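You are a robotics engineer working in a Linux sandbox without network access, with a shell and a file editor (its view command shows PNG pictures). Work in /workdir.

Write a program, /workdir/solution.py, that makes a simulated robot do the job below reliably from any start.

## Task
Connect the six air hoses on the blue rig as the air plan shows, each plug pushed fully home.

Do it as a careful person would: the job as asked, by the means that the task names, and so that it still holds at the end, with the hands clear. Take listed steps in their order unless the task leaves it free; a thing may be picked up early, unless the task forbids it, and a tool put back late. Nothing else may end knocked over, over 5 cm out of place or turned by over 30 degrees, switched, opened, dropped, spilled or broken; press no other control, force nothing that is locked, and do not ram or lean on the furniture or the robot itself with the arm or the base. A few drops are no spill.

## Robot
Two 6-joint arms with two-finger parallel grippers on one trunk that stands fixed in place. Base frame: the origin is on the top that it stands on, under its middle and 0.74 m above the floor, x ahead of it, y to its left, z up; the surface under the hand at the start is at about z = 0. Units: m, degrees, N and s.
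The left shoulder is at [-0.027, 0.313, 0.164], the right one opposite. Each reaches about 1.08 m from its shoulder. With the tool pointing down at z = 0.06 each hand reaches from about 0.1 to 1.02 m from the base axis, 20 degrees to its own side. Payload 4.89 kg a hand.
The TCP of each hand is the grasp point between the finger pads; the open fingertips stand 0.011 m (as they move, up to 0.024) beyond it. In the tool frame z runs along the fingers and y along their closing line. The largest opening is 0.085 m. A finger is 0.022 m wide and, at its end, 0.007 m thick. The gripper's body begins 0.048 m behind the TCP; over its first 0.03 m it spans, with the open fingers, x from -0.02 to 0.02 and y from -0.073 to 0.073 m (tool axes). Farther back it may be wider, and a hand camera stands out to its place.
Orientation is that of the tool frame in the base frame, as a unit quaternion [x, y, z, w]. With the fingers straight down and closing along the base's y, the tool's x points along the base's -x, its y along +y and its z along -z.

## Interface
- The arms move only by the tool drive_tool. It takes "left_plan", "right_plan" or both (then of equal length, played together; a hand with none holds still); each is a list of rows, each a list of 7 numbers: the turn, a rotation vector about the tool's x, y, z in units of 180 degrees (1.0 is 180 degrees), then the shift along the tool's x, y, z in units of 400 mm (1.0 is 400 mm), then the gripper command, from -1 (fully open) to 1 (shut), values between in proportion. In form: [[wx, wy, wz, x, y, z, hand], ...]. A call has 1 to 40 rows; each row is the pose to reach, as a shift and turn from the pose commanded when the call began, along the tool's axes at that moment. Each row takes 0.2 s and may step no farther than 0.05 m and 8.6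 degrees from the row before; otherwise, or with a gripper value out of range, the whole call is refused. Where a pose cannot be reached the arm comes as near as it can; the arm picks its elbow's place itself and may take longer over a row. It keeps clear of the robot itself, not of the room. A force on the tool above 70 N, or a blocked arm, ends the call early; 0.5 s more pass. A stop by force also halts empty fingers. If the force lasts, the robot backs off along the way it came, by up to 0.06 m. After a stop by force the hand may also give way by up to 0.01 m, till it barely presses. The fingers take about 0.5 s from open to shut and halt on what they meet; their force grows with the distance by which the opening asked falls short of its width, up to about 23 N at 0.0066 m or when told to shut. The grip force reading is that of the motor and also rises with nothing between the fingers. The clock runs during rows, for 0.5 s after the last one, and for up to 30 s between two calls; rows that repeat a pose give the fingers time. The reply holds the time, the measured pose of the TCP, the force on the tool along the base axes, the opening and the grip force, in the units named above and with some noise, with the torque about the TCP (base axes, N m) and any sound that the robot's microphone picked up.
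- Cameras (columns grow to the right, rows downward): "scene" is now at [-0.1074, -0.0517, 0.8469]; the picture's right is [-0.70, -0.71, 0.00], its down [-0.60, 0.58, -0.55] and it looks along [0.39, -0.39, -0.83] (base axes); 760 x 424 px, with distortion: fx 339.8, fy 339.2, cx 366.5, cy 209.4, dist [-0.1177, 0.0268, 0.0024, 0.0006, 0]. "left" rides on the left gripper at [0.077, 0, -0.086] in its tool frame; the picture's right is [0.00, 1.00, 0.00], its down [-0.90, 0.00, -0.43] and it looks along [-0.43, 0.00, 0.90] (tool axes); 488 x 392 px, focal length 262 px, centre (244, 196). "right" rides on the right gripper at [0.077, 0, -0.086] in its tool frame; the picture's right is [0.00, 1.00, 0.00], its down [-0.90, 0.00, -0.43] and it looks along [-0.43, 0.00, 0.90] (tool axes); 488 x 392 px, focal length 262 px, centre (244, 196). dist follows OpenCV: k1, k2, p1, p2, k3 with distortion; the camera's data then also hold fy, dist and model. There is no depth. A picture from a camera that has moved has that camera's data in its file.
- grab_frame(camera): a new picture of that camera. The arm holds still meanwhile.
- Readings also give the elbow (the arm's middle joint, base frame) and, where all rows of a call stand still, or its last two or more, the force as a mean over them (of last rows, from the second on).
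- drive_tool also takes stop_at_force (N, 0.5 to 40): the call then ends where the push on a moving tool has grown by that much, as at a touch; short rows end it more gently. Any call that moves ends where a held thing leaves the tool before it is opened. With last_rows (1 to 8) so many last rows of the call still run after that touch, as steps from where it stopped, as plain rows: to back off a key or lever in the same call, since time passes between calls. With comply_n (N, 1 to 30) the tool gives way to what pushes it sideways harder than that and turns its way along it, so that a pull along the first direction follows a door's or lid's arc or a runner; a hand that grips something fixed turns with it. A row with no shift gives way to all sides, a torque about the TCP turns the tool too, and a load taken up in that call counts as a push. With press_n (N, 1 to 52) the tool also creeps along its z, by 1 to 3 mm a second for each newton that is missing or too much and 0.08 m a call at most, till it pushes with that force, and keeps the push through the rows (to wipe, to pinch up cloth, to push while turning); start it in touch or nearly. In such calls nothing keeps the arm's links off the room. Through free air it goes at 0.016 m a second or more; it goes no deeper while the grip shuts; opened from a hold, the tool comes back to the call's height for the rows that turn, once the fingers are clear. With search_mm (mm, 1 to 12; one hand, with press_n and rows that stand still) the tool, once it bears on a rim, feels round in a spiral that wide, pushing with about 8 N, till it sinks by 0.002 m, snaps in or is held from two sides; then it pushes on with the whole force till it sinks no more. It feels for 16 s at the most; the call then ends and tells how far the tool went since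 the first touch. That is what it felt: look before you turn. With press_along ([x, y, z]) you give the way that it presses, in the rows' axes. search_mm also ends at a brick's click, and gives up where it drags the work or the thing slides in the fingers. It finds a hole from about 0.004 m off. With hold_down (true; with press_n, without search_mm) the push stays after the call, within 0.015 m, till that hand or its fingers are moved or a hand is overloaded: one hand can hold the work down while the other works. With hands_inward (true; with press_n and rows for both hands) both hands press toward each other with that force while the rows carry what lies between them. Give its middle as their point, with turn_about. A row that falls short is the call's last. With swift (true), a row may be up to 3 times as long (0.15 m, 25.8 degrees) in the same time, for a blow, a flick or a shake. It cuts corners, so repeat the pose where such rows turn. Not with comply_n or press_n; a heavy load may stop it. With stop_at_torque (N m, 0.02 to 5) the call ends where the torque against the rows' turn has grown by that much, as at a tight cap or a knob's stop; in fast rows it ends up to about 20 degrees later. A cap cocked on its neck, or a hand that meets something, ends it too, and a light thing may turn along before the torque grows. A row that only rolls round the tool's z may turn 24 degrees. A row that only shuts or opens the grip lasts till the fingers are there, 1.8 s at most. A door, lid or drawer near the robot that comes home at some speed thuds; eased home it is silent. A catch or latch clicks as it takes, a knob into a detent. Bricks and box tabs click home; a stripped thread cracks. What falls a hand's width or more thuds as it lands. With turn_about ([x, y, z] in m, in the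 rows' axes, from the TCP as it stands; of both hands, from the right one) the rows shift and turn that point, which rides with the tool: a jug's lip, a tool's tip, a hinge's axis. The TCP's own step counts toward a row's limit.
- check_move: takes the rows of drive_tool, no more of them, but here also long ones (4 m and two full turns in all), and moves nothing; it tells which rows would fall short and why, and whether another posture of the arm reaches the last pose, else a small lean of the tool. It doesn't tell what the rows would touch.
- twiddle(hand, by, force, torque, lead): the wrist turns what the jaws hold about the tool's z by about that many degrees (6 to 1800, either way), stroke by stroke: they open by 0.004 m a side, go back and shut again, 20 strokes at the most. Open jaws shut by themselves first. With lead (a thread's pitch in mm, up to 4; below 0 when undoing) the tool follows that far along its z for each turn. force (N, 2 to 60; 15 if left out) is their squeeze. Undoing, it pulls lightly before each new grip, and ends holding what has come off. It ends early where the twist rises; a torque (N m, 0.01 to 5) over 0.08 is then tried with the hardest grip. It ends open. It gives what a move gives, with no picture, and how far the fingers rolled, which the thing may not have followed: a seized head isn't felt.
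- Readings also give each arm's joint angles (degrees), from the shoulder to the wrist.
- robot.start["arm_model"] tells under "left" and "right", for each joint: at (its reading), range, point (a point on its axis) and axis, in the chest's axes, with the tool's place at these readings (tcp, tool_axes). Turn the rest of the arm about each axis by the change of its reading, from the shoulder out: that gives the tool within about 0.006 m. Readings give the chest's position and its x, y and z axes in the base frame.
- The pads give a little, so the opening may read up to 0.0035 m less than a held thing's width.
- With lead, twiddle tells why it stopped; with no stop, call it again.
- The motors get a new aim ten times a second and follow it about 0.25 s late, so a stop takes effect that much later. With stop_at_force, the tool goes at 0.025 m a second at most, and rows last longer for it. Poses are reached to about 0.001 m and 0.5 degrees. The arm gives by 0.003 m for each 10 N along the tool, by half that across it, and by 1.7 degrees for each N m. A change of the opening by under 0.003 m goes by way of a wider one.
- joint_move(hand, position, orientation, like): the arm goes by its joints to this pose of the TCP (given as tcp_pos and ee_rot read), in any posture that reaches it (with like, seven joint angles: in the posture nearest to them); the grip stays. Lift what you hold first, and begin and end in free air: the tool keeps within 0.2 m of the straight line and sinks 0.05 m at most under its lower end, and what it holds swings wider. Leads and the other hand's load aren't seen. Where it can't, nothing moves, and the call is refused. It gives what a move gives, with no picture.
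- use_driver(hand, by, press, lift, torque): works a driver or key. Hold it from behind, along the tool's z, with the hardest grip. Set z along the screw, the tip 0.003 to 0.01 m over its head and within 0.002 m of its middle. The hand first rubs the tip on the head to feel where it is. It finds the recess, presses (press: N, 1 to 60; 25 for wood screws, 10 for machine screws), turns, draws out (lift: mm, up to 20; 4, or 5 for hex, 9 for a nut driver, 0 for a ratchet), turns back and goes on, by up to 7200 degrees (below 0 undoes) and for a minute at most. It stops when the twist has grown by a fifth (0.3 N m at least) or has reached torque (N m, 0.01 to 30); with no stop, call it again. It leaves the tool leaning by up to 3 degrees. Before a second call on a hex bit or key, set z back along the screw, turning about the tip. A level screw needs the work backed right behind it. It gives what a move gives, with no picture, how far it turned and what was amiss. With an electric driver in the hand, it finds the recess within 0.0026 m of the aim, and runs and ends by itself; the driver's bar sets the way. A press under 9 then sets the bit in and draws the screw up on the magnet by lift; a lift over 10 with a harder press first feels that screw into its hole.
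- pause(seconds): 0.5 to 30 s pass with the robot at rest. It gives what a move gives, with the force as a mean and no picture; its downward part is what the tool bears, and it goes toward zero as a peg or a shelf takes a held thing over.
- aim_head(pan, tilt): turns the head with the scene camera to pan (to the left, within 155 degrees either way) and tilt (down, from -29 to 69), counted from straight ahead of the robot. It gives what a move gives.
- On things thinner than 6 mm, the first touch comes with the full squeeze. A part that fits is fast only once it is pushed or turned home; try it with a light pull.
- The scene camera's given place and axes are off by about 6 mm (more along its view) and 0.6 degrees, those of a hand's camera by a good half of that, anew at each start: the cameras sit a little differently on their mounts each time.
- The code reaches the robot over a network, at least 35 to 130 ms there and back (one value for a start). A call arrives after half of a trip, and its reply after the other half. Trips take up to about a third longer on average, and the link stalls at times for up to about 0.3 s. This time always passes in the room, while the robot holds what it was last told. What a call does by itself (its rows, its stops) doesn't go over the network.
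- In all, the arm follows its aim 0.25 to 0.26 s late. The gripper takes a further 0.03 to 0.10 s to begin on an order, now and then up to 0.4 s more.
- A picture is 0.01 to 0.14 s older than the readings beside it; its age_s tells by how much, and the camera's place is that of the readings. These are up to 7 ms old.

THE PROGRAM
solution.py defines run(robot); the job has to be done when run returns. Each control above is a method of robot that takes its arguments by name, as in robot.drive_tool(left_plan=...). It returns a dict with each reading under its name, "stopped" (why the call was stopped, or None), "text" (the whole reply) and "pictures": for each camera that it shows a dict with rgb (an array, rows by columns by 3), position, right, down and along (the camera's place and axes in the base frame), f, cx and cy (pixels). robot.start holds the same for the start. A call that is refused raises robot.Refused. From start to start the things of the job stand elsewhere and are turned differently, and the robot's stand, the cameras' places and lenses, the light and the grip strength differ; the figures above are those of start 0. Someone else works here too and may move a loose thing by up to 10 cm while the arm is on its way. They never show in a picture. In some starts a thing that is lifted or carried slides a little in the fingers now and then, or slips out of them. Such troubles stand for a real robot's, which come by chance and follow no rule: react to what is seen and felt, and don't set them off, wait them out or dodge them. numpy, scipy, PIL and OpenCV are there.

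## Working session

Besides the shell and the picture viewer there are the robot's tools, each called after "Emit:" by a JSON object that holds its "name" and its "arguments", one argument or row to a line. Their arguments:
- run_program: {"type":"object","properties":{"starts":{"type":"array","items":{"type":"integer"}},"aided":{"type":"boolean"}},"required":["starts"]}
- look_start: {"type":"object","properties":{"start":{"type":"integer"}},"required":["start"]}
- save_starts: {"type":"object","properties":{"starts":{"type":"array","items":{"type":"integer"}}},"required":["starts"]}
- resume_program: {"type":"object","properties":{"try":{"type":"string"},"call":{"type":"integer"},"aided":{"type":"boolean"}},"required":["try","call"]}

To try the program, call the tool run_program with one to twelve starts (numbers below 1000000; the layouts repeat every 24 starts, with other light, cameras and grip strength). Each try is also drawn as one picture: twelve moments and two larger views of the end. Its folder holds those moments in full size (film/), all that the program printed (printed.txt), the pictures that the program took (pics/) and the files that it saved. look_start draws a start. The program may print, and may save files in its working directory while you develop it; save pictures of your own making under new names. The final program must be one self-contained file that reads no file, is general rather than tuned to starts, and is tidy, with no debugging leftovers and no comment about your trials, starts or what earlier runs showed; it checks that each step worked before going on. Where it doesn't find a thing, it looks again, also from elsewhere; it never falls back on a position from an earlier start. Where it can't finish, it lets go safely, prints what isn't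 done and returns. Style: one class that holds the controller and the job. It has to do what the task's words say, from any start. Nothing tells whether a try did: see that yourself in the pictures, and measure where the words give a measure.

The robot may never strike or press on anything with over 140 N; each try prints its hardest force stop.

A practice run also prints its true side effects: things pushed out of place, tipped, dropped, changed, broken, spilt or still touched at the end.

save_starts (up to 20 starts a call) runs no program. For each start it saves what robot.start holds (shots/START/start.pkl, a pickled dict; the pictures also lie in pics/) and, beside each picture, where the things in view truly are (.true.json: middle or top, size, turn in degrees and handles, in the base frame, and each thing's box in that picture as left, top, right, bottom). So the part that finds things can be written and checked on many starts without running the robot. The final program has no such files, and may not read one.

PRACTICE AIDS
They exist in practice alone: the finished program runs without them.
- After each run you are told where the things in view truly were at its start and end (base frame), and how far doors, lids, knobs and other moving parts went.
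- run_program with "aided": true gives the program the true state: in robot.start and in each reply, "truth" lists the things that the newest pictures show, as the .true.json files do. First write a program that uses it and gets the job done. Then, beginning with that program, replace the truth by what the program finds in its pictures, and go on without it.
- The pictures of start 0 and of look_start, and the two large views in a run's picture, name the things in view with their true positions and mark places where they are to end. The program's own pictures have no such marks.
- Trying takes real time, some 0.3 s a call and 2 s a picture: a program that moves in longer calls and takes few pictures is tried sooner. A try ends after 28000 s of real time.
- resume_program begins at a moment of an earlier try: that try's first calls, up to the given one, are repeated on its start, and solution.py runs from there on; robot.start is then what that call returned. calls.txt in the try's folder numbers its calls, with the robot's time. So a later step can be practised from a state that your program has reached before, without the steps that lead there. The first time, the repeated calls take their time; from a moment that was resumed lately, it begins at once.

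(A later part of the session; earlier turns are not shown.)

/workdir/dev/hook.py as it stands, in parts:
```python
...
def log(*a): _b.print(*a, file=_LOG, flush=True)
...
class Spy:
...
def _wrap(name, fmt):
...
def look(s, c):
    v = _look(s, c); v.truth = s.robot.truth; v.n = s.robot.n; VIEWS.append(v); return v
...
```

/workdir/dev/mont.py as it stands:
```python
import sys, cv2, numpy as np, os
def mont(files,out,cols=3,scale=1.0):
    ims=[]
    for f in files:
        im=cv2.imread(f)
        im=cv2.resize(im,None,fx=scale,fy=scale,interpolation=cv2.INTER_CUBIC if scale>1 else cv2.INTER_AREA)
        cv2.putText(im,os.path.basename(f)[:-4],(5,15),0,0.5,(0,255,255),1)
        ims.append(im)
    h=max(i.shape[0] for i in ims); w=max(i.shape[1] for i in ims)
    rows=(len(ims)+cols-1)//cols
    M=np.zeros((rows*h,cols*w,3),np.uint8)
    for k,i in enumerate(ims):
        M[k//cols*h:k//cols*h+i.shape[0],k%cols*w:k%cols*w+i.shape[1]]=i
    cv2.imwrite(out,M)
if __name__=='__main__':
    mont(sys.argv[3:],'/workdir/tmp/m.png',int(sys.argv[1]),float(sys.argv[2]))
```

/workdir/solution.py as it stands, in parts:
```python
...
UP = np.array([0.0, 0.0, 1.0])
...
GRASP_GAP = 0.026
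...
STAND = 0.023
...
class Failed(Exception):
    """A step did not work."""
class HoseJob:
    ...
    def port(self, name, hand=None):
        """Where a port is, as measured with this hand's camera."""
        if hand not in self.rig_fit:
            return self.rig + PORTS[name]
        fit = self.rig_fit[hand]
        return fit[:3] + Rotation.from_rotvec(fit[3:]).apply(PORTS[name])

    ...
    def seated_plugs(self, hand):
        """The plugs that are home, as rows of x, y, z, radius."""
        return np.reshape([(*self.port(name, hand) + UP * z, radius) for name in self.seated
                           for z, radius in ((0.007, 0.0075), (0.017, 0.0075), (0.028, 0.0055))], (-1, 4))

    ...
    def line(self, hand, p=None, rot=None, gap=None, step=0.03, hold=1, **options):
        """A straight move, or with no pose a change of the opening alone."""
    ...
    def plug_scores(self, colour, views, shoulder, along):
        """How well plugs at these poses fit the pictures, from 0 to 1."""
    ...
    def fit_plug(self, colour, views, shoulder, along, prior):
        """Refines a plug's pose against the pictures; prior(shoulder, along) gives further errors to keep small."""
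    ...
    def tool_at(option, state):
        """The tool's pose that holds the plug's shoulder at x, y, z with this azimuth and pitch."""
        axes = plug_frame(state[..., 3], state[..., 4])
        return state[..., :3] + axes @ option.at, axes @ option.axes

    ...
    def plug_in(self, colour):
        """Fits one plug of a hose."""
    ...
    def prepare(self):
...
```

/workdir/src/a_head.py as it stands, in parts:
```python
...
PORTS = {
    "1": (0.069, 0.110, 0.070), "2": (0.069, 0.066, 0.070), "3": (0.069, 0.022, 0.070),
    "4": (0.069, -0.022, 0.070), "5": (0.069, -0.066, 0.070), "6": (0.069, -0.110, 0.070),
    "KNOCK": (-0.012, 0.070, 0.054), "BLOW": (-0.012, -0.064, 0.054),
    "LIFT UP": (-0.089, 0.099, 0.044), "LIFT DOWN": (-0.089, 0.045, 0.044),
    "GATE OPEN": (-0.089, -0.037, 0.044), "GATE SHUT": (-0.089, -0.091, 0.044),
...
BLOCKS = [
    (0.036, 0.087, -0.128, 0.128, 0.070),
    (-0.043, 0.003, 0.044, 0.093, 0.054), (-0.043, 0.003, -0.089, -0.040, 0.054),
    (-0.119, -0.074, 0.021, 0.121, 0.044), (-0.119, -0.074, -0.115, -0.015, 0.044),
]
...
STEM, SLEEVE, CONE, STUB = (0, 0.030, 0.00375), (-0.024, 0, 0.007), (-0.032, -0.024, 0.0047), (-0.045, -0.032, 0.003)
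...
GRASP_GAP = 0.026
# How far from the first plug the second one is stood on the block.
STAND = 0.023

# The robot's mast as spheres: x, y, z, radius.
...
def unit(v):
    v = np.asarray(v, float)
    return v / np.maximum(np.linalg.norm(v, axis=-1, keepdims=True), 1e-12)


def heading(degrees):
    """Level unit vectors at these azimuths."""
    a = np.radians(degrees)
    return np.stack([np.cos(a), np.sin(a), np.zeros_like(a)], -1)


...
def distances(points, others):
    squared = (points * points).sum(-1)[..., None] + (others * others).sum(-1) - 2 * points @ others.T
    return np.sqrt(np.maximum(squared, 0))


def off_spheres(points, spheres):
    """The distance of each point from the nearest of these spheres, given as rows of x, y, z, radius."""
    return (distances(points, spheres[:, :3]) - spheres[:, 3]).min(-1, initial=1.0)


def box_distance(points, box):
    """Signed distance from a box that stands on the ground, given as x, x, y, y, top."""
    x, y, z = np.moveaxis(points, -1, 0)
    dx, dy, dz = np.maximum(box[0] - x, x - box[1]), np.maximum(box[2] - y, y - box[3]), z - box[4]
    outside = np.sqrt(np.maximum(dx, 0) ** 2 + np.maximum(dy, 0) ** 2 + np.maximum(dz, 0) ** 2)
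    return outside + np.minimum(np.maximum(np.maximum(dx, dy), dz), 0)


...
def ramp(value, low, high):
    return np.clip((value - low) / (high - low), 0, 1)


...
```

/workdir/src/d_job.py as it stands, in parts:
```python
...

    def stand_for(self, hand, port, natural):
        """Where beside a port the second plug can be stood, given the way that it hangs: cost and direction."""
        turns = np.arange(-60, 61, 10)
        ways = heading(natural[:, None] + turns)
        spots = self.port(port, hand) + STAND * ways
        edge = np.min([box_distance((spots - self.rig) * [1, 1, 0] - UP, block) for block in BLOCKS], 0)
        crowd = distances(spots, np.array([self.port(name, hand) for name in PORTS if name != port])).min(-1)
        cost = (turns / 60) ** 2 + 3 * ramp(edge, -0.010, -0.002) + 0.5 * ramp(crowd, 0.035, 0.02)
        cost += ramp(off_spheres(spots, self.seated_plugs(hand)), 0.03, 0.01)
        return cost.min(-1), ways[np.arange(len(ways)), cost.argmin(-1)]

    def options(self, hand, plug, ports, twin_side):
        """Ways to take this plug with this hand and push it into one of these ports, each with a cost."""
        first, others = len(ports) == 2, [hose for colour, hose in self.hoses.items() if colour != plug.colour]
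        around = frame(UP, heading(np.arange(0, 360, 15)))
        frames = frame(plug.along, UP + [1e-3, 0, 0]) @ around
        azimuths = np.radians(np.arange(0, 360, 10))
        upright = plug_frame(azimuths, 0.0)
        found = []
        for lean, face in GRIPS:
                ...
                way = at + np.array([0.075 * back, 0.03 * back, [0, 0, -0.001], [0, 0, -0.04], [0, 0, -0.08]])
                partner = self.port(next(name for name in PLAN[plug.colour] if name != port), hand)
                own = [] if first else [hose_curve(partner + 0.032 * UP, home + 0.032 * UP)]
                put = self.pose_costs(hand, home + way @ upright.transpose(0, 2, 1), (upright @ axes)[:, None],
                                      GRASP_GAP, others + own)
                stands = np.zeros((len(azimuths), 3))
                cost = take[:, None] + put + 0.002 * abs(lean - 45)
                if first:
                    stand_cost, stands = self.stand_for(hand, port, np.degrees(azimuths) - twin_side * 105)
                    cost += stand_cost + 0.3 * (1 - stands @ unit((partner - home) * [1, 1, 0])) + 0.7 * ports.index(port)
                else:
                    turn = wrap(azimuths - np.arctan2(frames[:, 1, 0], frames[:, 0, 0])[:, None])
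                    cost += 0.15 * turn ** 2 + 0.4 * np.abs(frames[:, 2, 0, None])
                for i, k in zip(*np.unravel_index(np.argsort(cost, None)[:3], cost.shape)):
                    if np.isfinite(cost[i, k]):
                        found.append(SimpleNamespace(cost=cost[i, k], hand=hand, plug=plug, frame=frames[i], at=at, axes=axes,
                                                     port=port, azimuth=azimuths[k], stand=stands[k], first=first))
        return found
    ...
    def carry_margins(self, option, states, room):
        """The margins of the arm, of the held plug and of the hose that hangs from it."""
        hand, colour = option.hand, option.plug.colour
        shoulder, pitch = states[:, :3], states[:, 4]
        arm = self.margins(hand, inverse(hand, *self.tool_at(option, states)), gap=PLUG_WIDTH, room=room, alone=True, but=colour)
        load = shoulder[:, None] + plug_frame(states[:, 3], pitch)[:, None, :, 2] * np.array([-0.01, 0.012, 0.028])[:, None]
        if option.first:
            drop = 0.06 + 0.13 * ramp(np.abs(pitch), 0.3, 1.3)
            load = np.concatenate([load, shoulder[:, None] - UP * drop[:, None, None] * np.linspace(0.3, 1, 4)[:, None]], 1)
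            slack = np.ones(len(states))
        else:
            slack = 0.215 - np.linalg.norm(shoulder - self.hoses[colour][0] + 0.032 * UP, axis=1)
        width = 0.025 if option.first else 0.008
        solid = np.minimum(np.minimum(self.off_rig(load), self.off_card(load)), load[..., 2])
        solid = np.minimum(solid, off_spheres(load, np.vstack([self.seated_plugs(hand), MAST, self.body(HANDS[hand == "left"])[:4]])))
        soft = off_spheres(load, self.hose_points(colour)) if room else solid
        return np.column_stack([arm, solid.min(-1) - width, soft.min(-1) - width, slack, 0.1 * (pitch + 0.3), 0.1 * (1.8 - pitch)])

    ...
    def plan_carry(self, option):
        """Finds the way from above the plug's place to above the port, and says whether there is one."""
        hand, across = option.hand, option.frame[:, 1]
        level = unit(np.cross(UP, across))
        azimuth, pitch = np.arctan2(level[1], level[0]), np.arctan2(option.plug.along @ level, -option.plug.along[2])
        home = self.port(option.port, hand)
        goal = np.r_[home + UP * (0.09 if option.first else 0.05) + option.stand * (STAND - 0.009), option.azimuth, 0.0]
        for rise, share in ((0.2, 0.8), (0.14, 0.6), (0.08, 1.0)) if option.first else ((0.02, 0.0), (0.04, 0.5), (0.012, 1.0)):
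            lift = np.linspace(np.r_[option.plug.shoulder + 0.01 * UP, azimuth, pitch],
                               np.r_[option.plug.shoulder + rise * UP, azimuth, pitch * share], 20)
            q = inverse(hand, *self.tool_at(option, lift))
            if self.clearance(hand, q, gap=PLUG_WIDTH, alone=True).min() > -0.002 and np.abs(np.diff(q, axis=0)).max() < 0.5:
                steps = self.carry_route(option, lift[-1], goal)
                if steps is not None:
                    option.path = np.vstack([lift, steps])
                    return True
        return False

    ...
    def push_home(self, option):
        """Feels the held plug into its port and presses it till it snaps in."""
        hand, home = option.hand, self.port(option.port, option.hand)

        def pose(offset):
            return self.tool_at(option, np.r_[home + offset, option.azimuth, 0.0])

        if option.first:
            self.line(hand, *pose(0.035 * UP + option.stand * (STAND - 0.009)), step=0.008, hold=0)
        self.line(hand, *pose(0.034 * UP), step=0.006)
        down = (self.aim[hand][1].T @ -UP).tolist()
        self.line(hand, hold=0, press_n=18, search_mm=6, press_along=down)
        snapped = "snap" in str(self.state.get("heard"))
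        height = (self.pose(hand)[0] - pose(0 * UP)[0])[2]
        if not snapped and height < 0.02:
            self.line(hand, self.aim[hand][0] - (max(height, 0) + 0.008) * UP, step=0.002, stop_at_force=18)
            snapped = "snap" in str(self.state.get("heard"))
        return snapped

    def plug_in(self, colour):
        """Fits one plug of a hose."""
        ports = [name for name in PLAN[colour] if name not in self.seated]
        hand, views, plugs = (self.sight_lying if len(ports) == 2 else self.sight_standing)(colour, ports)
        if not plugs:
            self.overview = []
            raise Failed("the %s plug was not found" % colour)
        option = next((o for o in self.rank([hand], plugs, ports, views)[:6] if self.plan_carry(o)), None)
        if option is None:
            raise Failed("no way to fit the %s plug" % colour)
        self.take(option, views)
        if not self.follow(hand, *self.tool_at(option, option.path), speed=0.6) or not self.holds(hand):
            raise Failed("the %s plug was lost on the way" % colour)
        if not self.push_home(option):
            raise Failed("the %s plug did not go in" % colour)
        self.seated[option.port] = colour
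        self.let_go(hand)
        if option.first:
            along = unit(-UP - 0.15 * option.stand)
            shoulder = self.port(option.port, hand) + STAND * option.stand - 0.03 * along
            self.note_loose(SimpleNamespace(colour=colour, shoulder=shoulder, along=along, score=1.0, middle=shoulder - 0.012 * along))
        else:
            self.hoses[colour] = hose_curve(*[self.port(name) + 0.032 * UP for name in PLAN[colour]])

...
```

View /workdir/tmp/m.png

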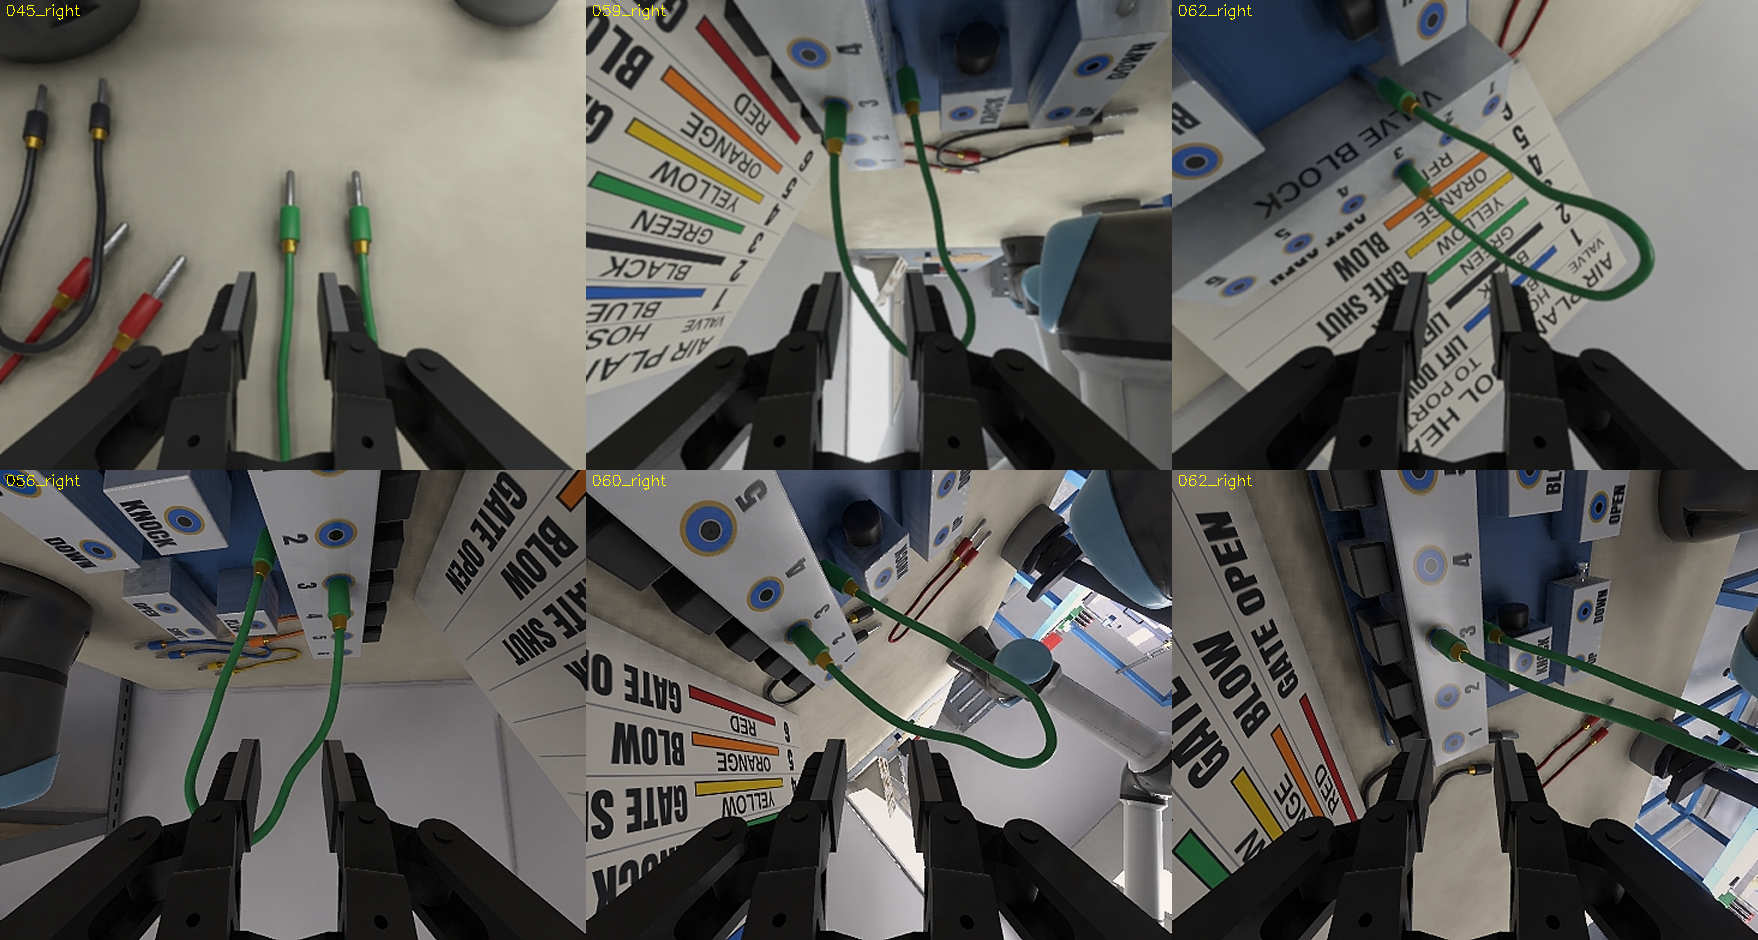

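```bash
cd /workdir; ls runs/017_start2/film; cat runs/017_start2/calls.txt | sed -n 30,50p | cut -c1-150
```

```text
00_0s.png
01_6s.png
02_25s.png
03_33s.png
04_38s.png
05_60s.png
06_67s.png
07_84s.png
08_93s.png
09_106s.png
10_126s.png
11_126s.png
30 84.0 s grab_frame
31 87.1 s drive_tool
32 87.2 s grab_frame
33 92.6 s drive_tool
34 92.7 s grab_frame
35 93.8 s drive_tool
36 96.2 s drive_tool
37 97.3 s drive_tool
38 105.9 s drive_tool
39 107.1 s drive_tool
40 109.1 s drive_tool
41 110.4 s drive_tool
42 117.7 s drive_tool
43 118.9 s drive_tool
44 120.2 s drive_tool
45 122.5 s drive_tool
46 122.5 s grab_frame
47 125.8 s drive_tool
48 125.9 s grab_frame
```

View /workdir/runs/017_start21/film.png

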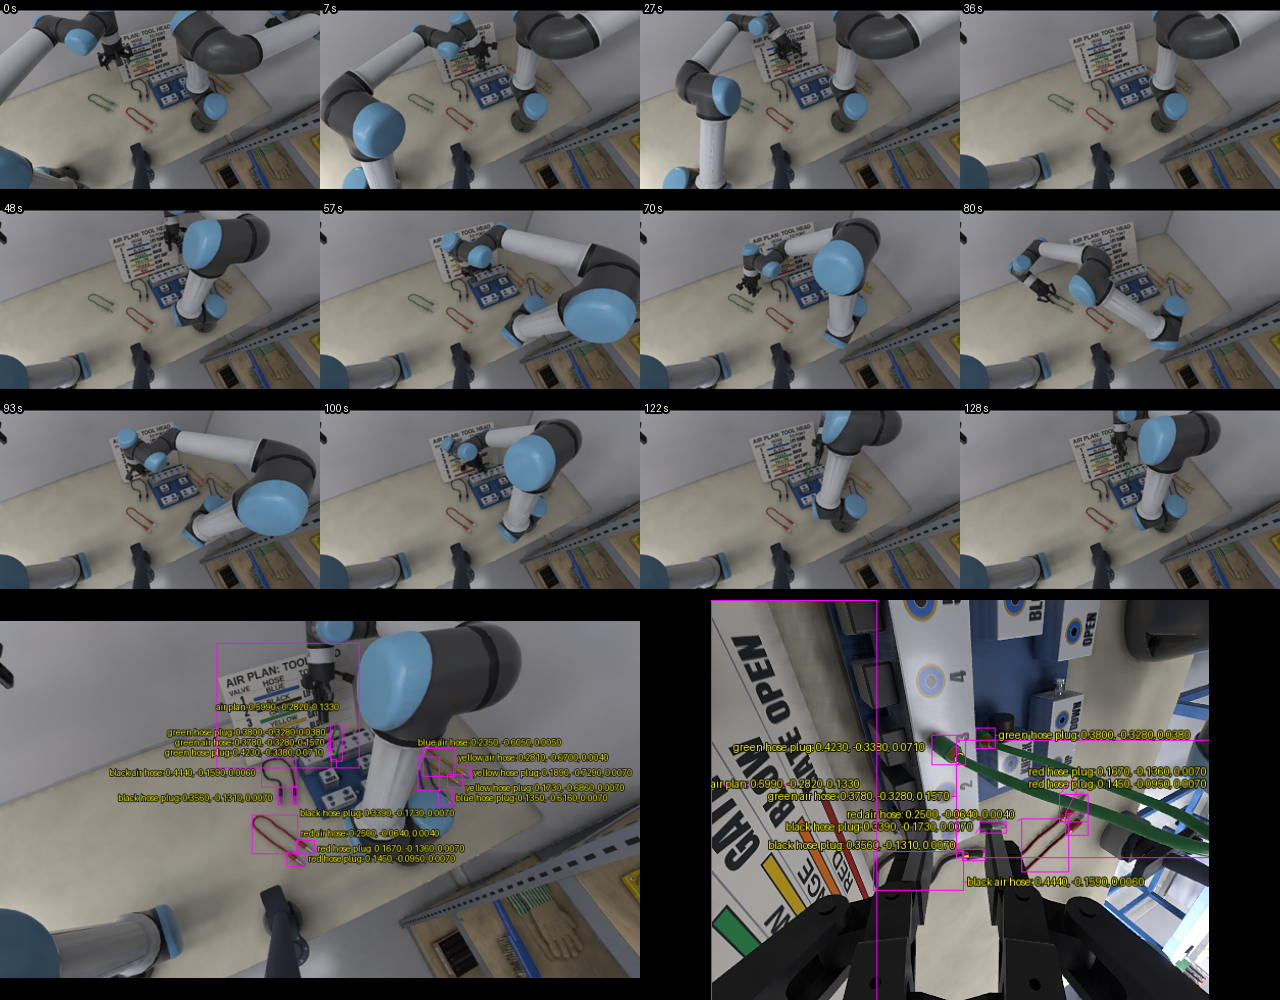

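```bash
cd /workdir; cat >> dev/hook.py <<'E'
def dangle(s, hand, colour, port, tag):
    s.look(hand); home = s.port(port, hand)
    log('   ', tag, 'tcp', s.pose(hand)[0] - home, [(np.array(t['centre']) - home).round(3).tolist() + [t['yaw'], t['tilt']] for t in s.robot.truth or [] if t['name'] == colour + ' hose plug'],
        [(np.array(t['corners']) - home).round(3).tolist() for t in s.robot.truth or [] if t['name'] == colour + ' air hose'])
E
cat > dev/r2.py <<'E'
def push_home(self, option):
    hand, home = option.hand, self.port(option.port, option.hand)
    def pose(offset): return self.tool_at(option, np.r_[home + offset, option.azimuth, 0.0])
    D=lambda tag: dangle(self,hand,option.plug.colour,option.port,tag)
    D('top'); self.robot.pause(seconds=2); D('top2')
    for z in (0.07,0.05,0.035):
        self.line(hand, *pose(z * UP + option.stand * (STAND - 0.009)), step=0.008); D('z%.3f'%z)
    self.line(hand, *pose(0.034 * UP), step=0.006); D('over')
    down = (self.aim[hand][1].T @ -UP).tolist()
    self.line(hand, hold=0, press_n=18, search_mm=6, press_along=down); D('in')
    self.line(hand, gap=GRASP_GAP - 0.002, hold=1); D('open')
    p, rot = self.aim[hand] = self.pose(hand)
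    self.line(hand, p - 0.075 * rot[:, 2], step=0.02, hold=0); D('back')
    raise Failed('end')
HoseJob.push_home=push_home
def run(robot):
    robot=Spy(robot); j=HoseJob(robot)
    try:
        j.prepare(); j.plug_in('green')
    except Failed as e: log('FAILED',e)
E
cat src/*.py dev/hook.py dev/r2.py > solution.py
```

```text
(no output)
```

Emit:
{"name": "run_program", "arguments": {
  "starts": [2,21],
  "aided": true
}}

```text
start 2: the program ran to its end; ended at 124 s after 56 calls; force stops 0; side effects: none; picture: runs/018_start2/film.png
truly, at the start (base frame, m): blue air hose middle [0.263, -0.802, 0.004]; blue hose plug middle [0.171, -0.744, 0.007], turned -110.0 degrees; blue hose plug middle [0.155, -0.787, 0.007], turned -110.0 degrees; black air hose middle [0.293, -0.334, 0.009]; black hose plug middle [0.184, -0.338, 0.007], turned -76.0 degrees; black hose plug middle [0.195, -0.382, 0.007], turned -76.0 degrees; green air hose middle [0.364, -0.155, 0.004]; green hose plug middle [0.255, -0.14, 0.007], turned -86.0 degrees; green hose plug middle [0.259, -0.186, 0.007], turned -86.0 degrees; yellow air hose middle [0.325, -0.943, 0.004]; yellow hose plug middle [0.228, -0.893, 0.007], turned -105.0 degrees; yellow hose plug middle [0.216, -0.937, 0.007], turned -105.0 degrees; orange air hose middle [0.433, -0.761, 0.004]; orange hose plug middle [0.334, -0.753, 0.007], turned -84.0 degrees; orange hose plug middle [0.337, -0.796, 0.008], turned -85.0 degrees; red air hose middle [0.412, -0.328, 0.004]
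truly, at the end (base frame, m): blue air hose middle [0.263, -0.802, 0.004]; blue hose plug middle [0.171, -0.744, 0.007], turned -110.0 degrees; blue hose plug middle [0.155, -0.787, 0.007], turned -110.0 degrees; black air hose middle [0.293, -0.334, 0.009]; black hose plug middle [0.184, -0.338, 0.007], turned -76.0 degrees; black hose plug middle [0.195, -0.382, 0.007], turned -76.0 degrees; green air hose middle [0.381, -0.522, 0.158]; green hose plug middle [0.381, -0.524, 0.039], turned -17.0 degrees; green hose plug middle [0.423, -0.538, 0.071], turned -16.0 degrees; yellow air hose middle [0.325, -0.943, 0.004]; yellow hose plug middle [0.228, -0.893, 0.007], turned -105.0 degrees; yellow hose plug middle [0.216, -0.937, 0.007], turned -105.0 degrees; orange air hose middle [0.433, -0.761, 0.004]; orange hose plug middle [0.334, -0.753, 0.007], turned -84.0 degrees; orange hose plug middle [0.337, -0.796, 0.008], turned -85.0 degrees; red air hose middle [0.412, -0.328, 0.004]

start 21: the program ran to its end; ended at 115 s after 54 calls; force stops 0; side effects: none; picture: runs/018_start21/film.png
truly, at the start (base frame, m): blue air hose middle [0.235, -0.605, 0.005]; blue hose plug middle [0.128, -0.57, 0.007], turned -82.0 degrees; blue hose plug middle [0.135, -0.616, 0.007], turned -82.0 degrees; black air hose middle [0.444, -0.159, 0.006]; black hose plug middle [0.356, -0.131, 0.007], turned -112.0 degrees; black hose plug middle [0.339, -0.173, 0.007], turned -112.0 degrees; green air hose middle [0.453, 0.127, 0.004]; green hose plug middle [0.354, 0.08, 0.007], turned -53.0 degrees; green hose plug middle [0.382, 0.043, 0.007], turned -53.0 degrees; yellow air hose middle [0.281, -0.67, 0.004]; yellow hose plug middle [0.173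, -0.686, 0.007], turned -69.0 degrees; yellow hose plug middle [0.189, -0.729, 0.007], turned -69.0 degrees; orange air hose middle [0.384, -0.537, 0.004]; orange hose plug middle [0.274, -0.542, 0.007], turned -73.0 degrees; orange hose plug middle [0.287, -0.584, 0.007], turned -75.0 degrees; red air hose middle [0.25, -0.064, 0.004]
truly, at the end (base frame, m): blue air hose middle [0.235, -0.605, 0.005]; blue hose plug middle [0.128, -0.57, 0.007], turned -82.0 degrees; blue hose plug middle [0.135, -0.616, 0.007], turned -82.0 degrees; black air hose middle [0.444, -0.159, 0.006]; black hose plug middle [0.356, -0.131, 0.007], turned -112.0 degrees; black hose plug middle [0.339, -0.173, 0.007], turned -112.0 degrees; green air hose middle [0.377, -0.329, 0.157]; green hose plug middle [0.423, -0.338, 0.071], turned 163.0 degrees; green hose plug middle [0.378, -0.33, 0.038], turned 164.0 degrees; yellow air hose middle [0.281, -0.67, 0.004]; yellow hose plug middle [0.173, -0.686, 0.007], turned -69.0 degrees; yellow hose plug middle [0.189, -0.729, 0.007], turned -69.0 degrees; orange hose plug middle [0.287, -0.584, 0.007], turned -75.0 degrees; red air hose middle [0.25, -0.064, 0.004]; red hose plug middle [0.145, -0.095, 0.007], turned -61.0 degrees; red hose plug middle [0.167, -0.136, 0.007], turned -61.0 degrees
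```

```bash
cd /workdir; tail -n 15 runs/018_start2/log.txt | cut -c1-260; tail -n 15 runs/018_start21/log.txt | cut -c1-260; python3 dev/mont.py 4 0.9 $(ls runs/018_start2/pics/*.png | tail -8)
```

```text
  find_plugs #32 green: [ 0.2576 -0.1867  0.0073] [-1.   -0.07  0.  ] 0.99 | [ 0.2544 -0.141   0.0074] [-1.   -0.08 -0.  ] 0.99 (1 s)
  plan_carry #32 r 3 az250 lean48 f+1 c0.04 st145 from3 True (0 s)
   #36 right rows 9 t 95 F [0.26, 0.0, -0.31] gap 0.0263 {'stop_at_force': 8} 
  take #37 at [ 0.0184  0.     -0.0284] gap 0.0138 (0 s)
    top tcp [-0.0185 -0.0099  0.1162] [[-0.058, 0.029, 0.043, -18.0, 12], [-0.012, 0.008, 0.089, -18.0, 0]] [[[-0.105, 0.043, 0.202], [-0.012, 0.008, 0.118], [-0.012, 0.008, 0.118], [-0.105, 0.043, 0.202]]]
    top2 tcp [-0.0185 -0.0099  0.1162] [[-0.054, 0.027, 0.043, -19.0, 13], [-0.012, 0.008, 0.089, -18.0, 0]] [[[-0.104, 0.046, 0.202], [-0.012, 0.008, 0.118], [-0.012, 0.01, 0.14], [-0.104, 0.046, 0.202]]]
    z0.070 tcp [-0.0186 -0.01    0.0967] [[-0.052, 0.027, 0.025, -19.0, 14], [-0.012, 0.008, 0.07, -18.0, 0]] [[[-0.103, 0.047, 0.182], [-0.012, 0.008, 0.099], [-0.012, 0.01, 0.12], [-0.103, 0.047, 0.182]]]
    z0.050 tcp [-0.0178 -0.0107  0.0785] [[-0.054, 0.026, 0.006, -19.0, 13], [-0.011, 0.007, 0.052, -18.0, 0]] [[[-0.103, 0.045, 0.164], [-0.011, 0.007, 0.08], [-0.012, 0.009, 0.102], [-0.103, 0.045, 0.164]]]
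    z0.035 tcp [-0.0168 -0.0103  0.0631] [[-0.053, 0.026, -0.01, -19.0, 13], [-0.01, 0.007, 0.036, -18.0, 0]] [[[-0.102, 0.046, 0.149], [-0.01, 0.008, 0.065], [-0.011, 0.009, 0.086], [-0.102, 0.046, 0.149]]]
    over tcp [-0.006  -0.0177  0.0619] [[-0.048, 0.019, -0.013, -19.0, 11], [0.001, -0.0, 0.035, -18.0, 0]] [[[-0.092, 0.038, 0.147], [0.001, -0.0, 0.064], [0.001, -0.0, 0.064], [-0.092, 0.038, 0.147]]]
   #51 right rows 1 t 121 F [-0.86, 0.76, 5.17] gap 0.0138 {'press_n': 18, 'search_mm': 6} ['stopped in row 1 (right hand): it sank and bears again, or is held from two sides; the commanded pose is now the measured one', 'snap']
    in tcp [-0.0063 -0.0179  0.0261] [[-0.041, 0.015, -0.031, -17.0, 11], [-0.0, 0.001, 0.001, -16.0, 1]] [[[-0.083, 0.029, 0.13], [0.001, 0.001, 0.03], [-0.0, 0.003, 0.059], [-0.083, 0.029, 0.13]]]
    open tcp [-0.0063 -0.0179  0.0261] [[-0.042, 0.015, -0.031, -17.0, 11], [-0.0, 0.001, 0.001, -16.0, 1]] [[[-0.083, 0.03, 0.13], [0.001, 0.001, 0.03], [-0.0, 0.003, 0.059], [-0.083, 0.03, 0.13]]]
    back tcp [-0.0244 -0.0687  0.0772] [[-0.042, 0.015, -0.031, -17.0, 11], [-0.0, 0.001, 0.001, -16.0, 1]] [[[-0.083, 0.03, 0.13], [0.001, 0.001, 0.03], [-0.0, 0.003, 0.059], [-0.083, 0.03, 0.13]]]
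FAILED end
  find_plugs #30 green: [0.3811 0.043  0.0076] [-0.8  -0.61 -0.  ] 0.99 | [0.3533 0.0794 0.0074] [-0.79 -0.61 -0.  ] 0.99 (1 s)
  plan_carry #30 r 3 az70 lean48 f+1 c0.05 st175 from239 True (0 s)
   #34 right rows 8 t 83 F [0.15, 0.12, -0.12] gap 0.026 {'stop_at_force': 8} 
  take #35 at [ 0.0184 -0.     -0.0291] gap 0.0139 (0 s)
    top tcp [-0.0083  0.0185  0.1183] [[-0.015, 0.002, 0.091, 163.0, 1], [-0.06, 0.009, 0.05, 164.0, 13]] [[[-0.106, 0.017, 0.207], [-0.017, -0.001, 0.148], [-0.015, 0.001, 0.12], [-0.106, 0.017, 0.207]]]
    top2 tcp [-0.0083  0.0185  0.1183] [[-0.015, 0.002, 0.091, 163.0, 1], [-0.06, 0.009, 0.049, 164.0, 13]] [[[-0.106, 0.017, 0.206], [-0.017, -0.001, 0.148], [-0.015, 0.001, 0.12], [-0.106, 0.017, 0.206]]]
    z0.070 tcp [-0.0082  0.0183  0.0985] [[-0.015, 0.002, 0.071, 163.0, 1], [-0.06, 0.008, 0.029, 164.0, 13]] [[[-0.106, 0.017, 0.186], [-0.016, -0.0, 0.121], [-0.015, 0.001, 0.1], [-0.106, 0.017, 0.186]]]
    z0.050 tcp [-0.008   0.0185  0.079 ] [[-0.015, 0.002, 0.051, 163.0, 1], [-0.059, 0.008, 0.01, 164.0, 13]] [[[-0.106, 0.017, 0.167], [-0.016, -0.0, 0.101], [-0.014, 0.001, 0.08], [-0.106, 0.017, 0.167]]]
    z0.035 tcp [-0.0079  0.0185  0.0639] [[-0.014, 0.002, 0.036, 163.0, 1], [-0.061, 0.009, -0.006, 164.0, 12]] [[[-0.106, 0.017, 0.152], [-0.016, -0.0, 0.086], [-0.014, 0.001, 0.065], [-0.106, 0.017, 0.152]]]
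    over tcp [0.0067 0.017  0.0626] [[0.0, -0.0, 0.035, 163.0, 1], [-0.047, 0.006, -0.008, 165.0, 12]] [[[-0.093, 0.013, 0.149], [-0.001, -0.002, 0.085], [0.0, -0.0, 0.064], [-0.093, 0.013, 0.149]]]
   #49 right rows 1 t 112 F [-0.14, 0.49, 5.01] gap 0.0139 {'press_n': 18, 'search_mm': 6} ['stopped in row 1 (right hand): it sank and bears again, or is held from two sides; the commanded pose is now the measured one', 'snap']
    in tcp [0.0068 0.0176 0.0274] [[0.0, -0.0, 0.001, 163.0, 0], [-0.044, 0.008, -0.032, 164.0, 12]] [[[-0.083, 0.019, 0.127], [-0.003, -0.002, 0.066], [0.0, -0.0, 0.03], [-0.083, 0.019, 0.127]]]
    open tcp [0.0068 0.0176 0.0273] [[0.0, -0.0, 0.001, 163.0, 0], [-0.045, 0.008, -0.032, 164.0, 12]] [[[-0.084, 0.019, 0.127], [-0.003, -0.002, 0.066], [0.0, -0.0, 0.03], [-0.084, 0.019, 0.127]]]
    back tcp [0.0254 0.0681 0.0803] [[0.0, -0.0, 0.001, 163.0, 0], [-0.045, 0.008, -0.032, 164.0, 12]] [[[-0.084, 0.019, 0.127], [-0.003, -0.002, 0.066], [0.0, -0.0, 0.03], [-0.084, 0.019, 0.127]]]
FAILED end
```

View /workdir/tmp/m.png

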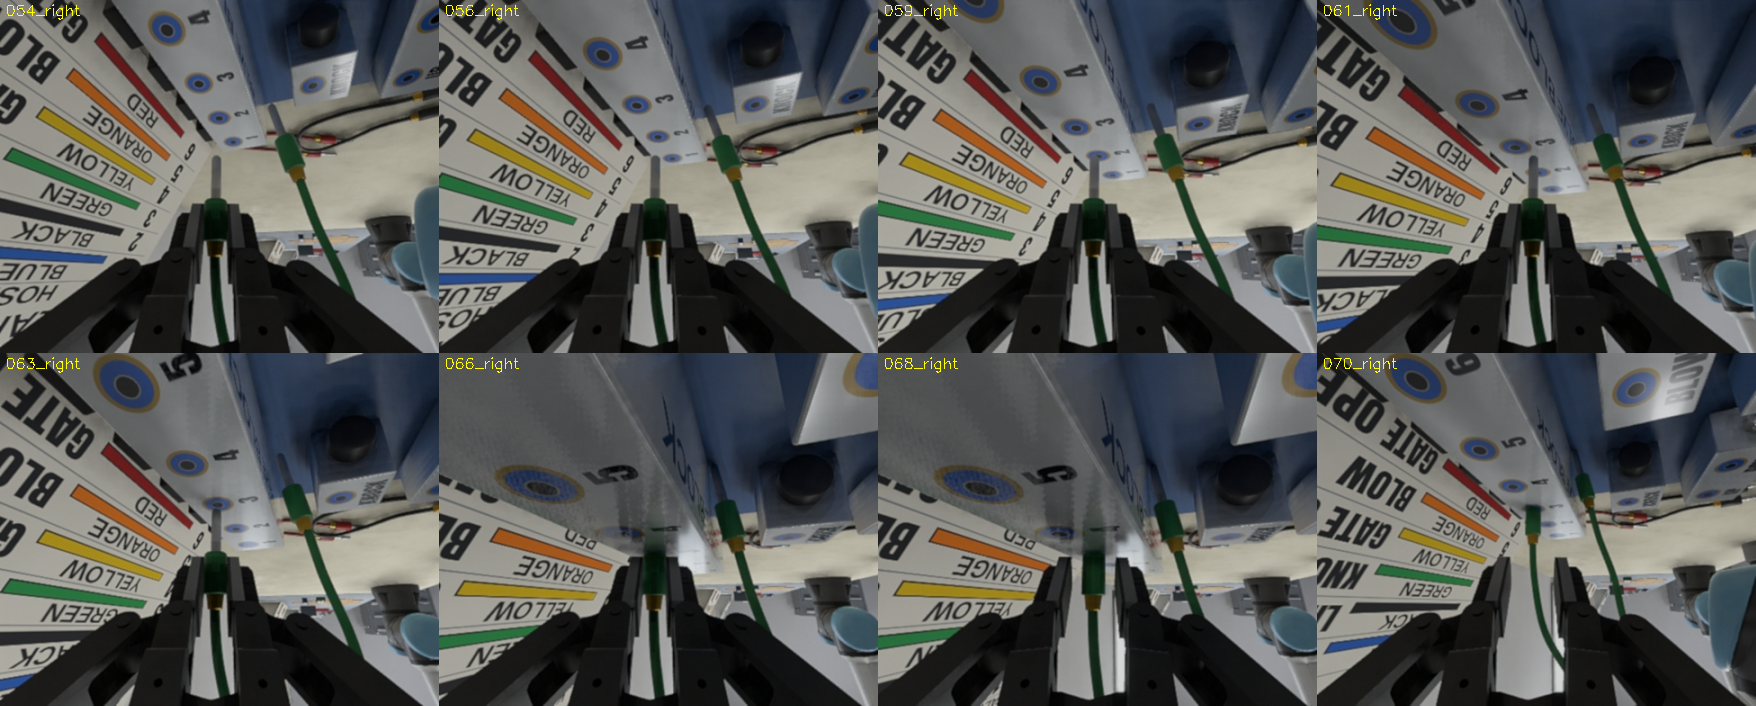

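```bash
cd /workdir; python3 - <<'E'
s=open('src/d_job.py').read()
a=s.index("    def stand_for("); b=s.index("    def options(")
s=s[:a]+'''    def stand_for(self, hand, port, hanging):
        """Where beside a port the second plug can be stood, given where its tip hangs from the first: cost and offset."""
        offsets = (heading(np.arange(0, 360, 10)) * np.array([0.022, 0.026, 0.030, 0.034])[:, None, None]).reshape(-1, 3)
        spots = self.port(port, hand) + offsets
        edge = np.min([box_distance((spots - self.rig) * [1, 1, 0] - UP, block) for block in BLOCKS], 0)
        crowd = distances(spots, np.array([self.port(name, hand) for name in PORTS if name != port])).min(-1)
        cost = 3 * ramp(edge, -0.014, -0.002) ** 2 + ramp(crowd, 0.028, 0.008) ** 2
        cost += ramp(off_spheres(spots, self.seated_plugs(hand)), 0.03, 0.01)
        cost = cost + 3 * (1 - unit(hanging) @ unit(offsets).T) + 10 * distances(hanging, offsets)
        return cost.min(-1), offsets[cost.argmin(-1)]

'''+s[b:]
s=s.replace("stand_cost, stands = self.stand_for(hand, port, np.degrees(azimuths) - twin_side * 105)","stand_cost, stands = self.stand_for(hand, port, 0.03 * heading(np.degrees(azimuths) - twin_side * 98))")
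s=s.replace("0.3 * (1 - stands @ unit((partner - home) * [1, 1, 0]))","0.3 * (1 - unit(stands) @ unit((partner - home) * [1, 1, 0]))")
s=s.replace("goal = np.r_[home + UP * (0.09 if option.first else 0.05) + option.stand * (STAND - 0.009), option.azimuth, 0.0]","goal = np.r_[home + UP * (0.11 if option.first else 0.05), option.azimuth, 0.0]")
s=s.replace("drop = 0.06 + 0.13 * ramp","drop = 0.08 + 0.11 * ramp")
s=s.replace('''    def push_home(self, option):''','''    def hanging_plug(self, option, held):
        """The shoulder and direction of the plug that hangs beside the held one, from one picture; None if unseen."""
        view, colour = self.look(option.hand), option.plug.colour
        turn, out, drop, tilt = np.reshape(np.meshgrid(np.r_[-130:-64:8, 66:131:8], np.arange(0.016, 0.075, 0.003),
                                                       np.arange(0, 0.075, 0.003), np.arange(0, 0.65, 0.16)), (4, -1))
        side = heading(np.degrees(option.azimuth) + turn)
        shoulders, alongs = held + out[:, None] * side - drop[:, None] * UP, -unit(UP + tilt[:, None] * side)
        scores = self.plug_scores(colour, [view], shoulders, alongs) - 0.1 * ((np.abs(turn) - 98) / 30) ** 2
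        k = scores.argmax()
        if scores[k] < 0.3:
            return None
        across = heading(np.degrees(option.azimuth) + np.sign(turn[k]) * 8)
        return self.fit_plug(colour, [view], shoulders[k], alongs[k],
                             lambda shoulder, along: np.array([(shoulder - held) @ across / 0.015, along @ across / 0.1]))

    def stand_second(self, option):
        """Lowers the held plug so that the tip of the hanging one comes to rest on the block beside the port."""
        hand, home = option.hand, self.port(option.port, option.hand)
        held = option.path[-1, :3]
        hanging = self.hanging_plug(option, held)
        if hanging is not None:
            tip = hanging[0] + STEM[1] * hanging[1] - held
            option.stand = self.stand_for(hand, option.port, tip[None] * [1, 1, 0])[1][0]
            above = home + option.stand - tip
            for height in (held[2], max(above[2] - 0.008, home[2] + 0.04)):
                self.line(hand, *self.tool_at(option, np.r_[above[:2], height, option.azimuth, 0.0]), step=0.008, hold=2)

    def push_home(self, option):''')
s=s.replace('''            self.line(hand, *pose(0.035 * UP + option.stand * (STAND - 0.009)), step=0.008, hold=0)
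''','''            self.stand_second(option)
''')
s=s.replace('''            along = unit(-UP - 0.15 * option.stand)
            shoulder = self.port(option.port, hand) + STAND * option.stand - 0.03 * along''','''            along = -unit(UP + 0.5 * unit(option.stand))
            shoulder = self.port(option.port, hand) + option.stand - STEM[1] * along''')
open('src/d_job.py','w').write(s)
s=open('src/a_head.py').read()
s=s.replace("# How far from the first plug the second one is stood on the block.\nSTAND = 0.023\n","")
open('src/a_head.py','w').write(s)
s=open('dev/hook.py').read()
s+='''
def _hp(s, r, o, held):
    home = s.port(o.port, o.hand)
    return 'None' if r is None else '%s %s tip %s' % (r[0] - held, r[1].round(2), r[0] + 0.03 * r[1] - held) + ' truth ' + str([(np.array(t['centre']) - held).round(3).tolist() + [t['yaw'], t['tilt']] for t in s.robot.truth or [] if t['name'] == o.plug.colour + ' hose plug'])
_wrap('hanging_plug', _hp)
'''
open('dev/hook.py','w').write(s)
E
cat > dev/r2.py <<'E'
def push_home(self, option):
    hand, home = option.hand, self.port(option.port, option.hand)
    def pose(offset): return self.tool_at(option, np.r_[home + offset, option.azimuth, 0.0])
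    D=lambda tag: dangle(self,hand,option.plug.colour,option.port,tag)
    self.stand_second(option); log('stand',option.stand); D('landed')
    self.line(hand, *pose(0.034 * UP), step=0.006); D('over')
    down = (self.aim[hand][1].T @ -UP).tolist()
    self.line(hand, hold=0, press_n=18, search_mm=6, press_along=down); D('in')
    self.line(hand, gap=GRASP_GAP - 0.002, hold=1)
    p, rot = self.aim[hand] = self.pose(hand)
    self.line(hand, p - 0.075 * rot[:, 2], step=0.02, hold=0); D('back')
    self.robot.pause(seconds=20); D('later')
    raise Failed('end')
HoseJob.push_home=push_home
def run(robot):
    robot=Spy(robot); j=HoseJob(robot)
    try:
        j.prepare(); j.plug_in('green')
    except Failed as e: log('FAILED',e)
E
cat src/*.py dev/hook.py dev/r2.py > solution.py
```

```text
(no output)
```

Emit:
{"name": "run_program", "arguments": {
  "starts": [2,21,6,7],
  "aided": true
}}

```text
start 2: the program ran to its end; ended at 146 s after 52 calls; force stops 0; side effects: none; picture: runs/019_start2/film.png
truly, at the start (base frame, m): blue air hose middle [0.263, -0.802, 0.004]; blue hose plug middle [0.171, -0.744, 0.007], turned -110.0 degrees; blue hose plug middle [0.155, -0.787, 0.007], turned -110.0 degrees; black air hose middle [0.293, -0.334, 0.009]; black hose plug middle [0.184, -0.338, 0.007], turned -76.0 degrees; black hose plug middle [0.195, -0.382, 0.007], turned -76.0 degrees; green air hose middle [0.364, -0.155, 0.004]; green hose plug middle [0.255, -0.14, 0.007], turned -86.0 degrees; green hose plug middle [0.259, -0.186, 0.007], turned -86.0 degrees; yellow air hose middle [0.325, -0.943, 0.004]; yellow hose plug middle [0.228, -0.893, 0.007], turned -105.0 degrees; yellow hose plug middle [0.216, -0.937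, 0.007], turned -105.0 degrees; orange air hose middle [0.433, -0.761, 0.004]; orange hose plug middle [0.334, -0.753, 0.007], turned -84.0 degrees; orange hose plug middle [0.337, -0.796, 0.008], turned -85.0 degrees; red air hose middle [0.412, -0.328, 0.004]
truly, at the end (base frame, m): blue air hose middle [0.263, -0.802, 0.004]; blue hose plug middle [0.171, -0.744, 0.007], turned -110.0 degrees; blue hose plug middle [0.155, -0.787, 0.007], turned -110.0 degrees; black air hose middle [0.293, -0.334, 0.009]; black hose plug middle [0.184, -0.338, 0.007], turned -76.0 degrees; black hose plug middle [0.195, -0.382, 0.007], turned -76.0 degrees; green air hose middle [0.423, -0.527, 0.19]; green hose plug middle [0.393, -0.513, 0.101], turned -41.0 degrees; green hose plug middle [0.423, -0.538, 0.071], turned -40.0 degrees; yellow air hose middle [0.325, -0.943, 0.004]; yellow hose plug middle [0.228, -0.893, 0.007], turned -105.0 degrees; yellow hose plug middle [0.216, -0.937, 0.007], turned -105.0 degrees; orange air hose middle [0.433, -0.761, 0.004]; orange hose plug middle [0.334, -0.753, 0.007], turned -84.0 degrees; orange hose plug middle [0.337, -0.796, 0.008], turned -85.0 degrees; red air hose middle [0.412, -0.328, 0.004]

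start 21: the program ran to its end; ended at 135 s after 50 calls; force stops 0; side effects: none; picture: runs/019_start21/film.png
truly, at the start (base frame, m): blue air hose middle [0.235, -0.605, 0.005]; blue hose plug middle [0.128, -0.57, 0.007], turned -82.0 degrees; blue hose plug middle [0.135, -0.616, 0.007], turned -82.0 degrees; black air hose middle [0.444, -0.159, 0.006]; black hose plug middle [0.356, -0.131, 0.007], turned -112.0 degrees; black hose plug middle [0.339, -0.173, 0.007], turned -112.0 degrees; green air hose middle [0.453, 0.127, 0.004]; green hose plug middle [0.354, 0.08, 0.007], turned -53.0 degrees; green hose plug middle [0.382, 0.043, 0.007], turned -53.0 degrees; yellow air hose middle [0.281, -0.67, 0.004]; yellow hose plug middle [0.173, -0.686, 0.007], turned -69.0 degrees; yellow hose plug middle [0.189, -0.729, 0.007], turned -69.0 degrees; orange air hose middle [0.384, -0.537, 0.004]; orange hose plug middle [0.274, -0.542, 0.007], turned -73.0 degrees; orange hose plug middle [0.287, -0.584, 0.007], turned -75.0 degrees; red air hose middle [0.25, -0.064, 0.004]
truly, at the end (base frame, m): blue air hose middle [0.235, -0.605, 0.005]; blue hose plug middle [0.128, -0.57, 0.007], turned -82.0 degrees; blue hose plug middle [0.135, -0.616, 0.007], turned -82.0 degrees; black air hose middle [0.444, -0.159, 0.006]; black hose plug middle [0.356, -0.131, 0.007], turned -112.0 degrees; black hose plug middle [0.339, -0.173, 0.007], turned -112.0 degrees; green air hose middle [0.405, -0.338, 0.189]; green hose plug middle [0.423, -0.338, 0.071], turned 152.0 degrees; green hose plug middle [0.394, -0.323, 0.099], turned 152.0 degrees; yellow air hose middle [0.281, -0.67, 0.004]; yellow hose plug middle [0.173, -0.686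, 0.007], turned -69.0 degrees; yellow hose plug middle [0.189, -0.729, 0.007], turned -69.0 degrees; orange hose plug middle [0.287, -0.584, 0.007], turned -75.0 degrees; red air hose middle [0.25, -0.064, 0.004]; red hose plug middle [0.145, -0.095, 0.007], turned -61.0 degrees; red hose plug middle [0.167, -0.136, 0.007], turned -61.0 degrees

start 6: the program ran to its end; ended at 159 s after 51 calls; force stops 0; side effects: none; picture: runs/019_start6/film.png
truly, at the start (base frame, m): blue air hose middle [0.297, -0.632, 0.009]; blue hose plug middle [0.189, -0.635, 0.007], turned -76.0 degrees; blue hose plug middle [0.2, -0.68, 0.007], turned -77.0 degrees; black air hose middle [0.233, -0.184, 0.004]; black hose plug middle [0.138, -0.231, 0.007], turned -59.0 degrees; black hose plug middle [0.162, -0.27, 0.007], turned -59.0 degrees; green air hose middle [0.485, -0.03, 0.005]; green hose plug middle [0.403, 0.041, 0.007], turned -119.0 degrees; green hose plug middle [0.385, 0.012, 0.007], turned -124.0 degrees; yellow air hose middle [0.475, -0.716, 0.004]; yellow hose plug middle [0.371, -0.751, 0.007], turned -59.0 degrees; yellow hose plug middle [0.394, -0.79, 0.007], turned -59.0 degrees; orange air hose middle [0.421, -0.624, 0.004]; orange hose plug middle [0.337, -0.553, 0.007], turned -118.0 degrees; orange hose plug middle [0.315, -0.593, 0.007], turned -118.0 degrees; red air hose middle [0.264, -0.021, 0.004]
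truly, at the end (base frame, m): blue air hose middle [0.297, -0.632, 0.009]; blue hose plug middle [0.189, -0.635, 0.007], turned -76.0 degrees; blue hose plug middle [0.2, -0.68, 0.007], turned -77.0 degrees; black air hose middle [0.233, -0.184, 0.004]; black hose plug middle [0.138, -0.231, 0.007], turned -59.0 degrees; black hose plug middle [0.162, -0.27, 0.007], turned -59.0 degrees; green air hose middle [0.416, -0.338, 0.19]; green hose plug middle [0.386, -0.323, 0.1], turned -20.0 degrees; green hose plug middle [0.423, -0.338, 0.071], turned -16.0 degrees; yellow hose plug middle [0.371, -0.751, 0.007], turned -59.0 degrees; red air hose middle [0.264, -0.021, 0.004]; red hose plug middle [0.162, -0.061, 0.007], turned -57.0 degrees; red hose plug middle [0.187, -0.099, 0.007], turned -57.0 degrees; air plan middle [0.581, -0.285, 0.133], turned -88.0 degrees

start 7: the program ran to its end; ended at 148 s after 52 calls; force stops 0; side effects: none; picture: runs/019_start7/film.png
truly, at the start (base frame, m): blue air hose middle [0.258, -0.82, 0.004]; blue hose plug middle [0.149, -0.809, 0.007], turned -84.0 degrees; blue hose plug middle [0.154, -0.854, 0.007], turned -84.0 degrees; black air hose middle [0.426, -0.347, 0.004]; black hose plug middle [0.316, -0.34, 0.007], turned -81.0 degrees; black hose plug middle [0.323, -0.385, 0.007], turned -82.0 degrees; green air hose middle [0.297, -0.199, 0.006]; green hose plug middle [0.211, -0.135, 0.007], turned -115.0 degrees; green hose plug middle [0.197, -0.159, 0.007], turned -123.0 degrees; yellow air hose middle [0.318, -0.957, 0.004]; yellow hose plug middle [0.22, -0.909, 0.007], turned -104.0 degrees; yellow hose plug middle [0.209, -0.954, 0.007], turned -104.0 degrees; orange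 air hose middle [0.245, -0.697, 0.007]; orange hose plug middle [0.154, -0.632, 0.007], turned -99.0 degrees; orange hose plug middle [0.147, -0.677, 0.007], turned -99.0 degrees; red air hose middle [0.251, -0.237, 0.008]
truly, at the end (base frame, m): blue air hose middle [0.258, -0.82, 0.004]; blue hose plug middle [0.149, -0.809, 0.007], turned -84.0 degrees; blue hose plug middle [0.154, -0.854, 0.007], turned -84.0 degrees; black air hose middle [0.426, -0.347, 0.004]; black hose plug middle [0.316, -0.34, 0.007], turned -81.0 degrees; black hose plug middle [0.323, -0.385, 0.007], turned -82.0 degrees; green air hose middle [0.431, -0.503, 0.185]; green hose plug middle [0.414, -0.501, 0.097], turned -57.0 degrees; green hose plug middle [0.423, -0.538, 0.071], turned -48.0 degrees; yellow air hose middle [0.318, -0.957, 0.004]; yellow hose plug middle [0.22, -0.909, 0.007], turned -104.0 degrees; yellow hose plug middle [0.209, -0.954, 0.007], turned -104.0 degrees; orange air hose middle [0.245, -0.697, 0.007]; orange hose plug middle [0.154, -0.632, 0.007], turned -99.0 degrees; orange hose plug middle [0.147, -0.677, 0.007], turned -99.0 degrees; red air hose middle [0.478, -0.328, 0.007]
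```

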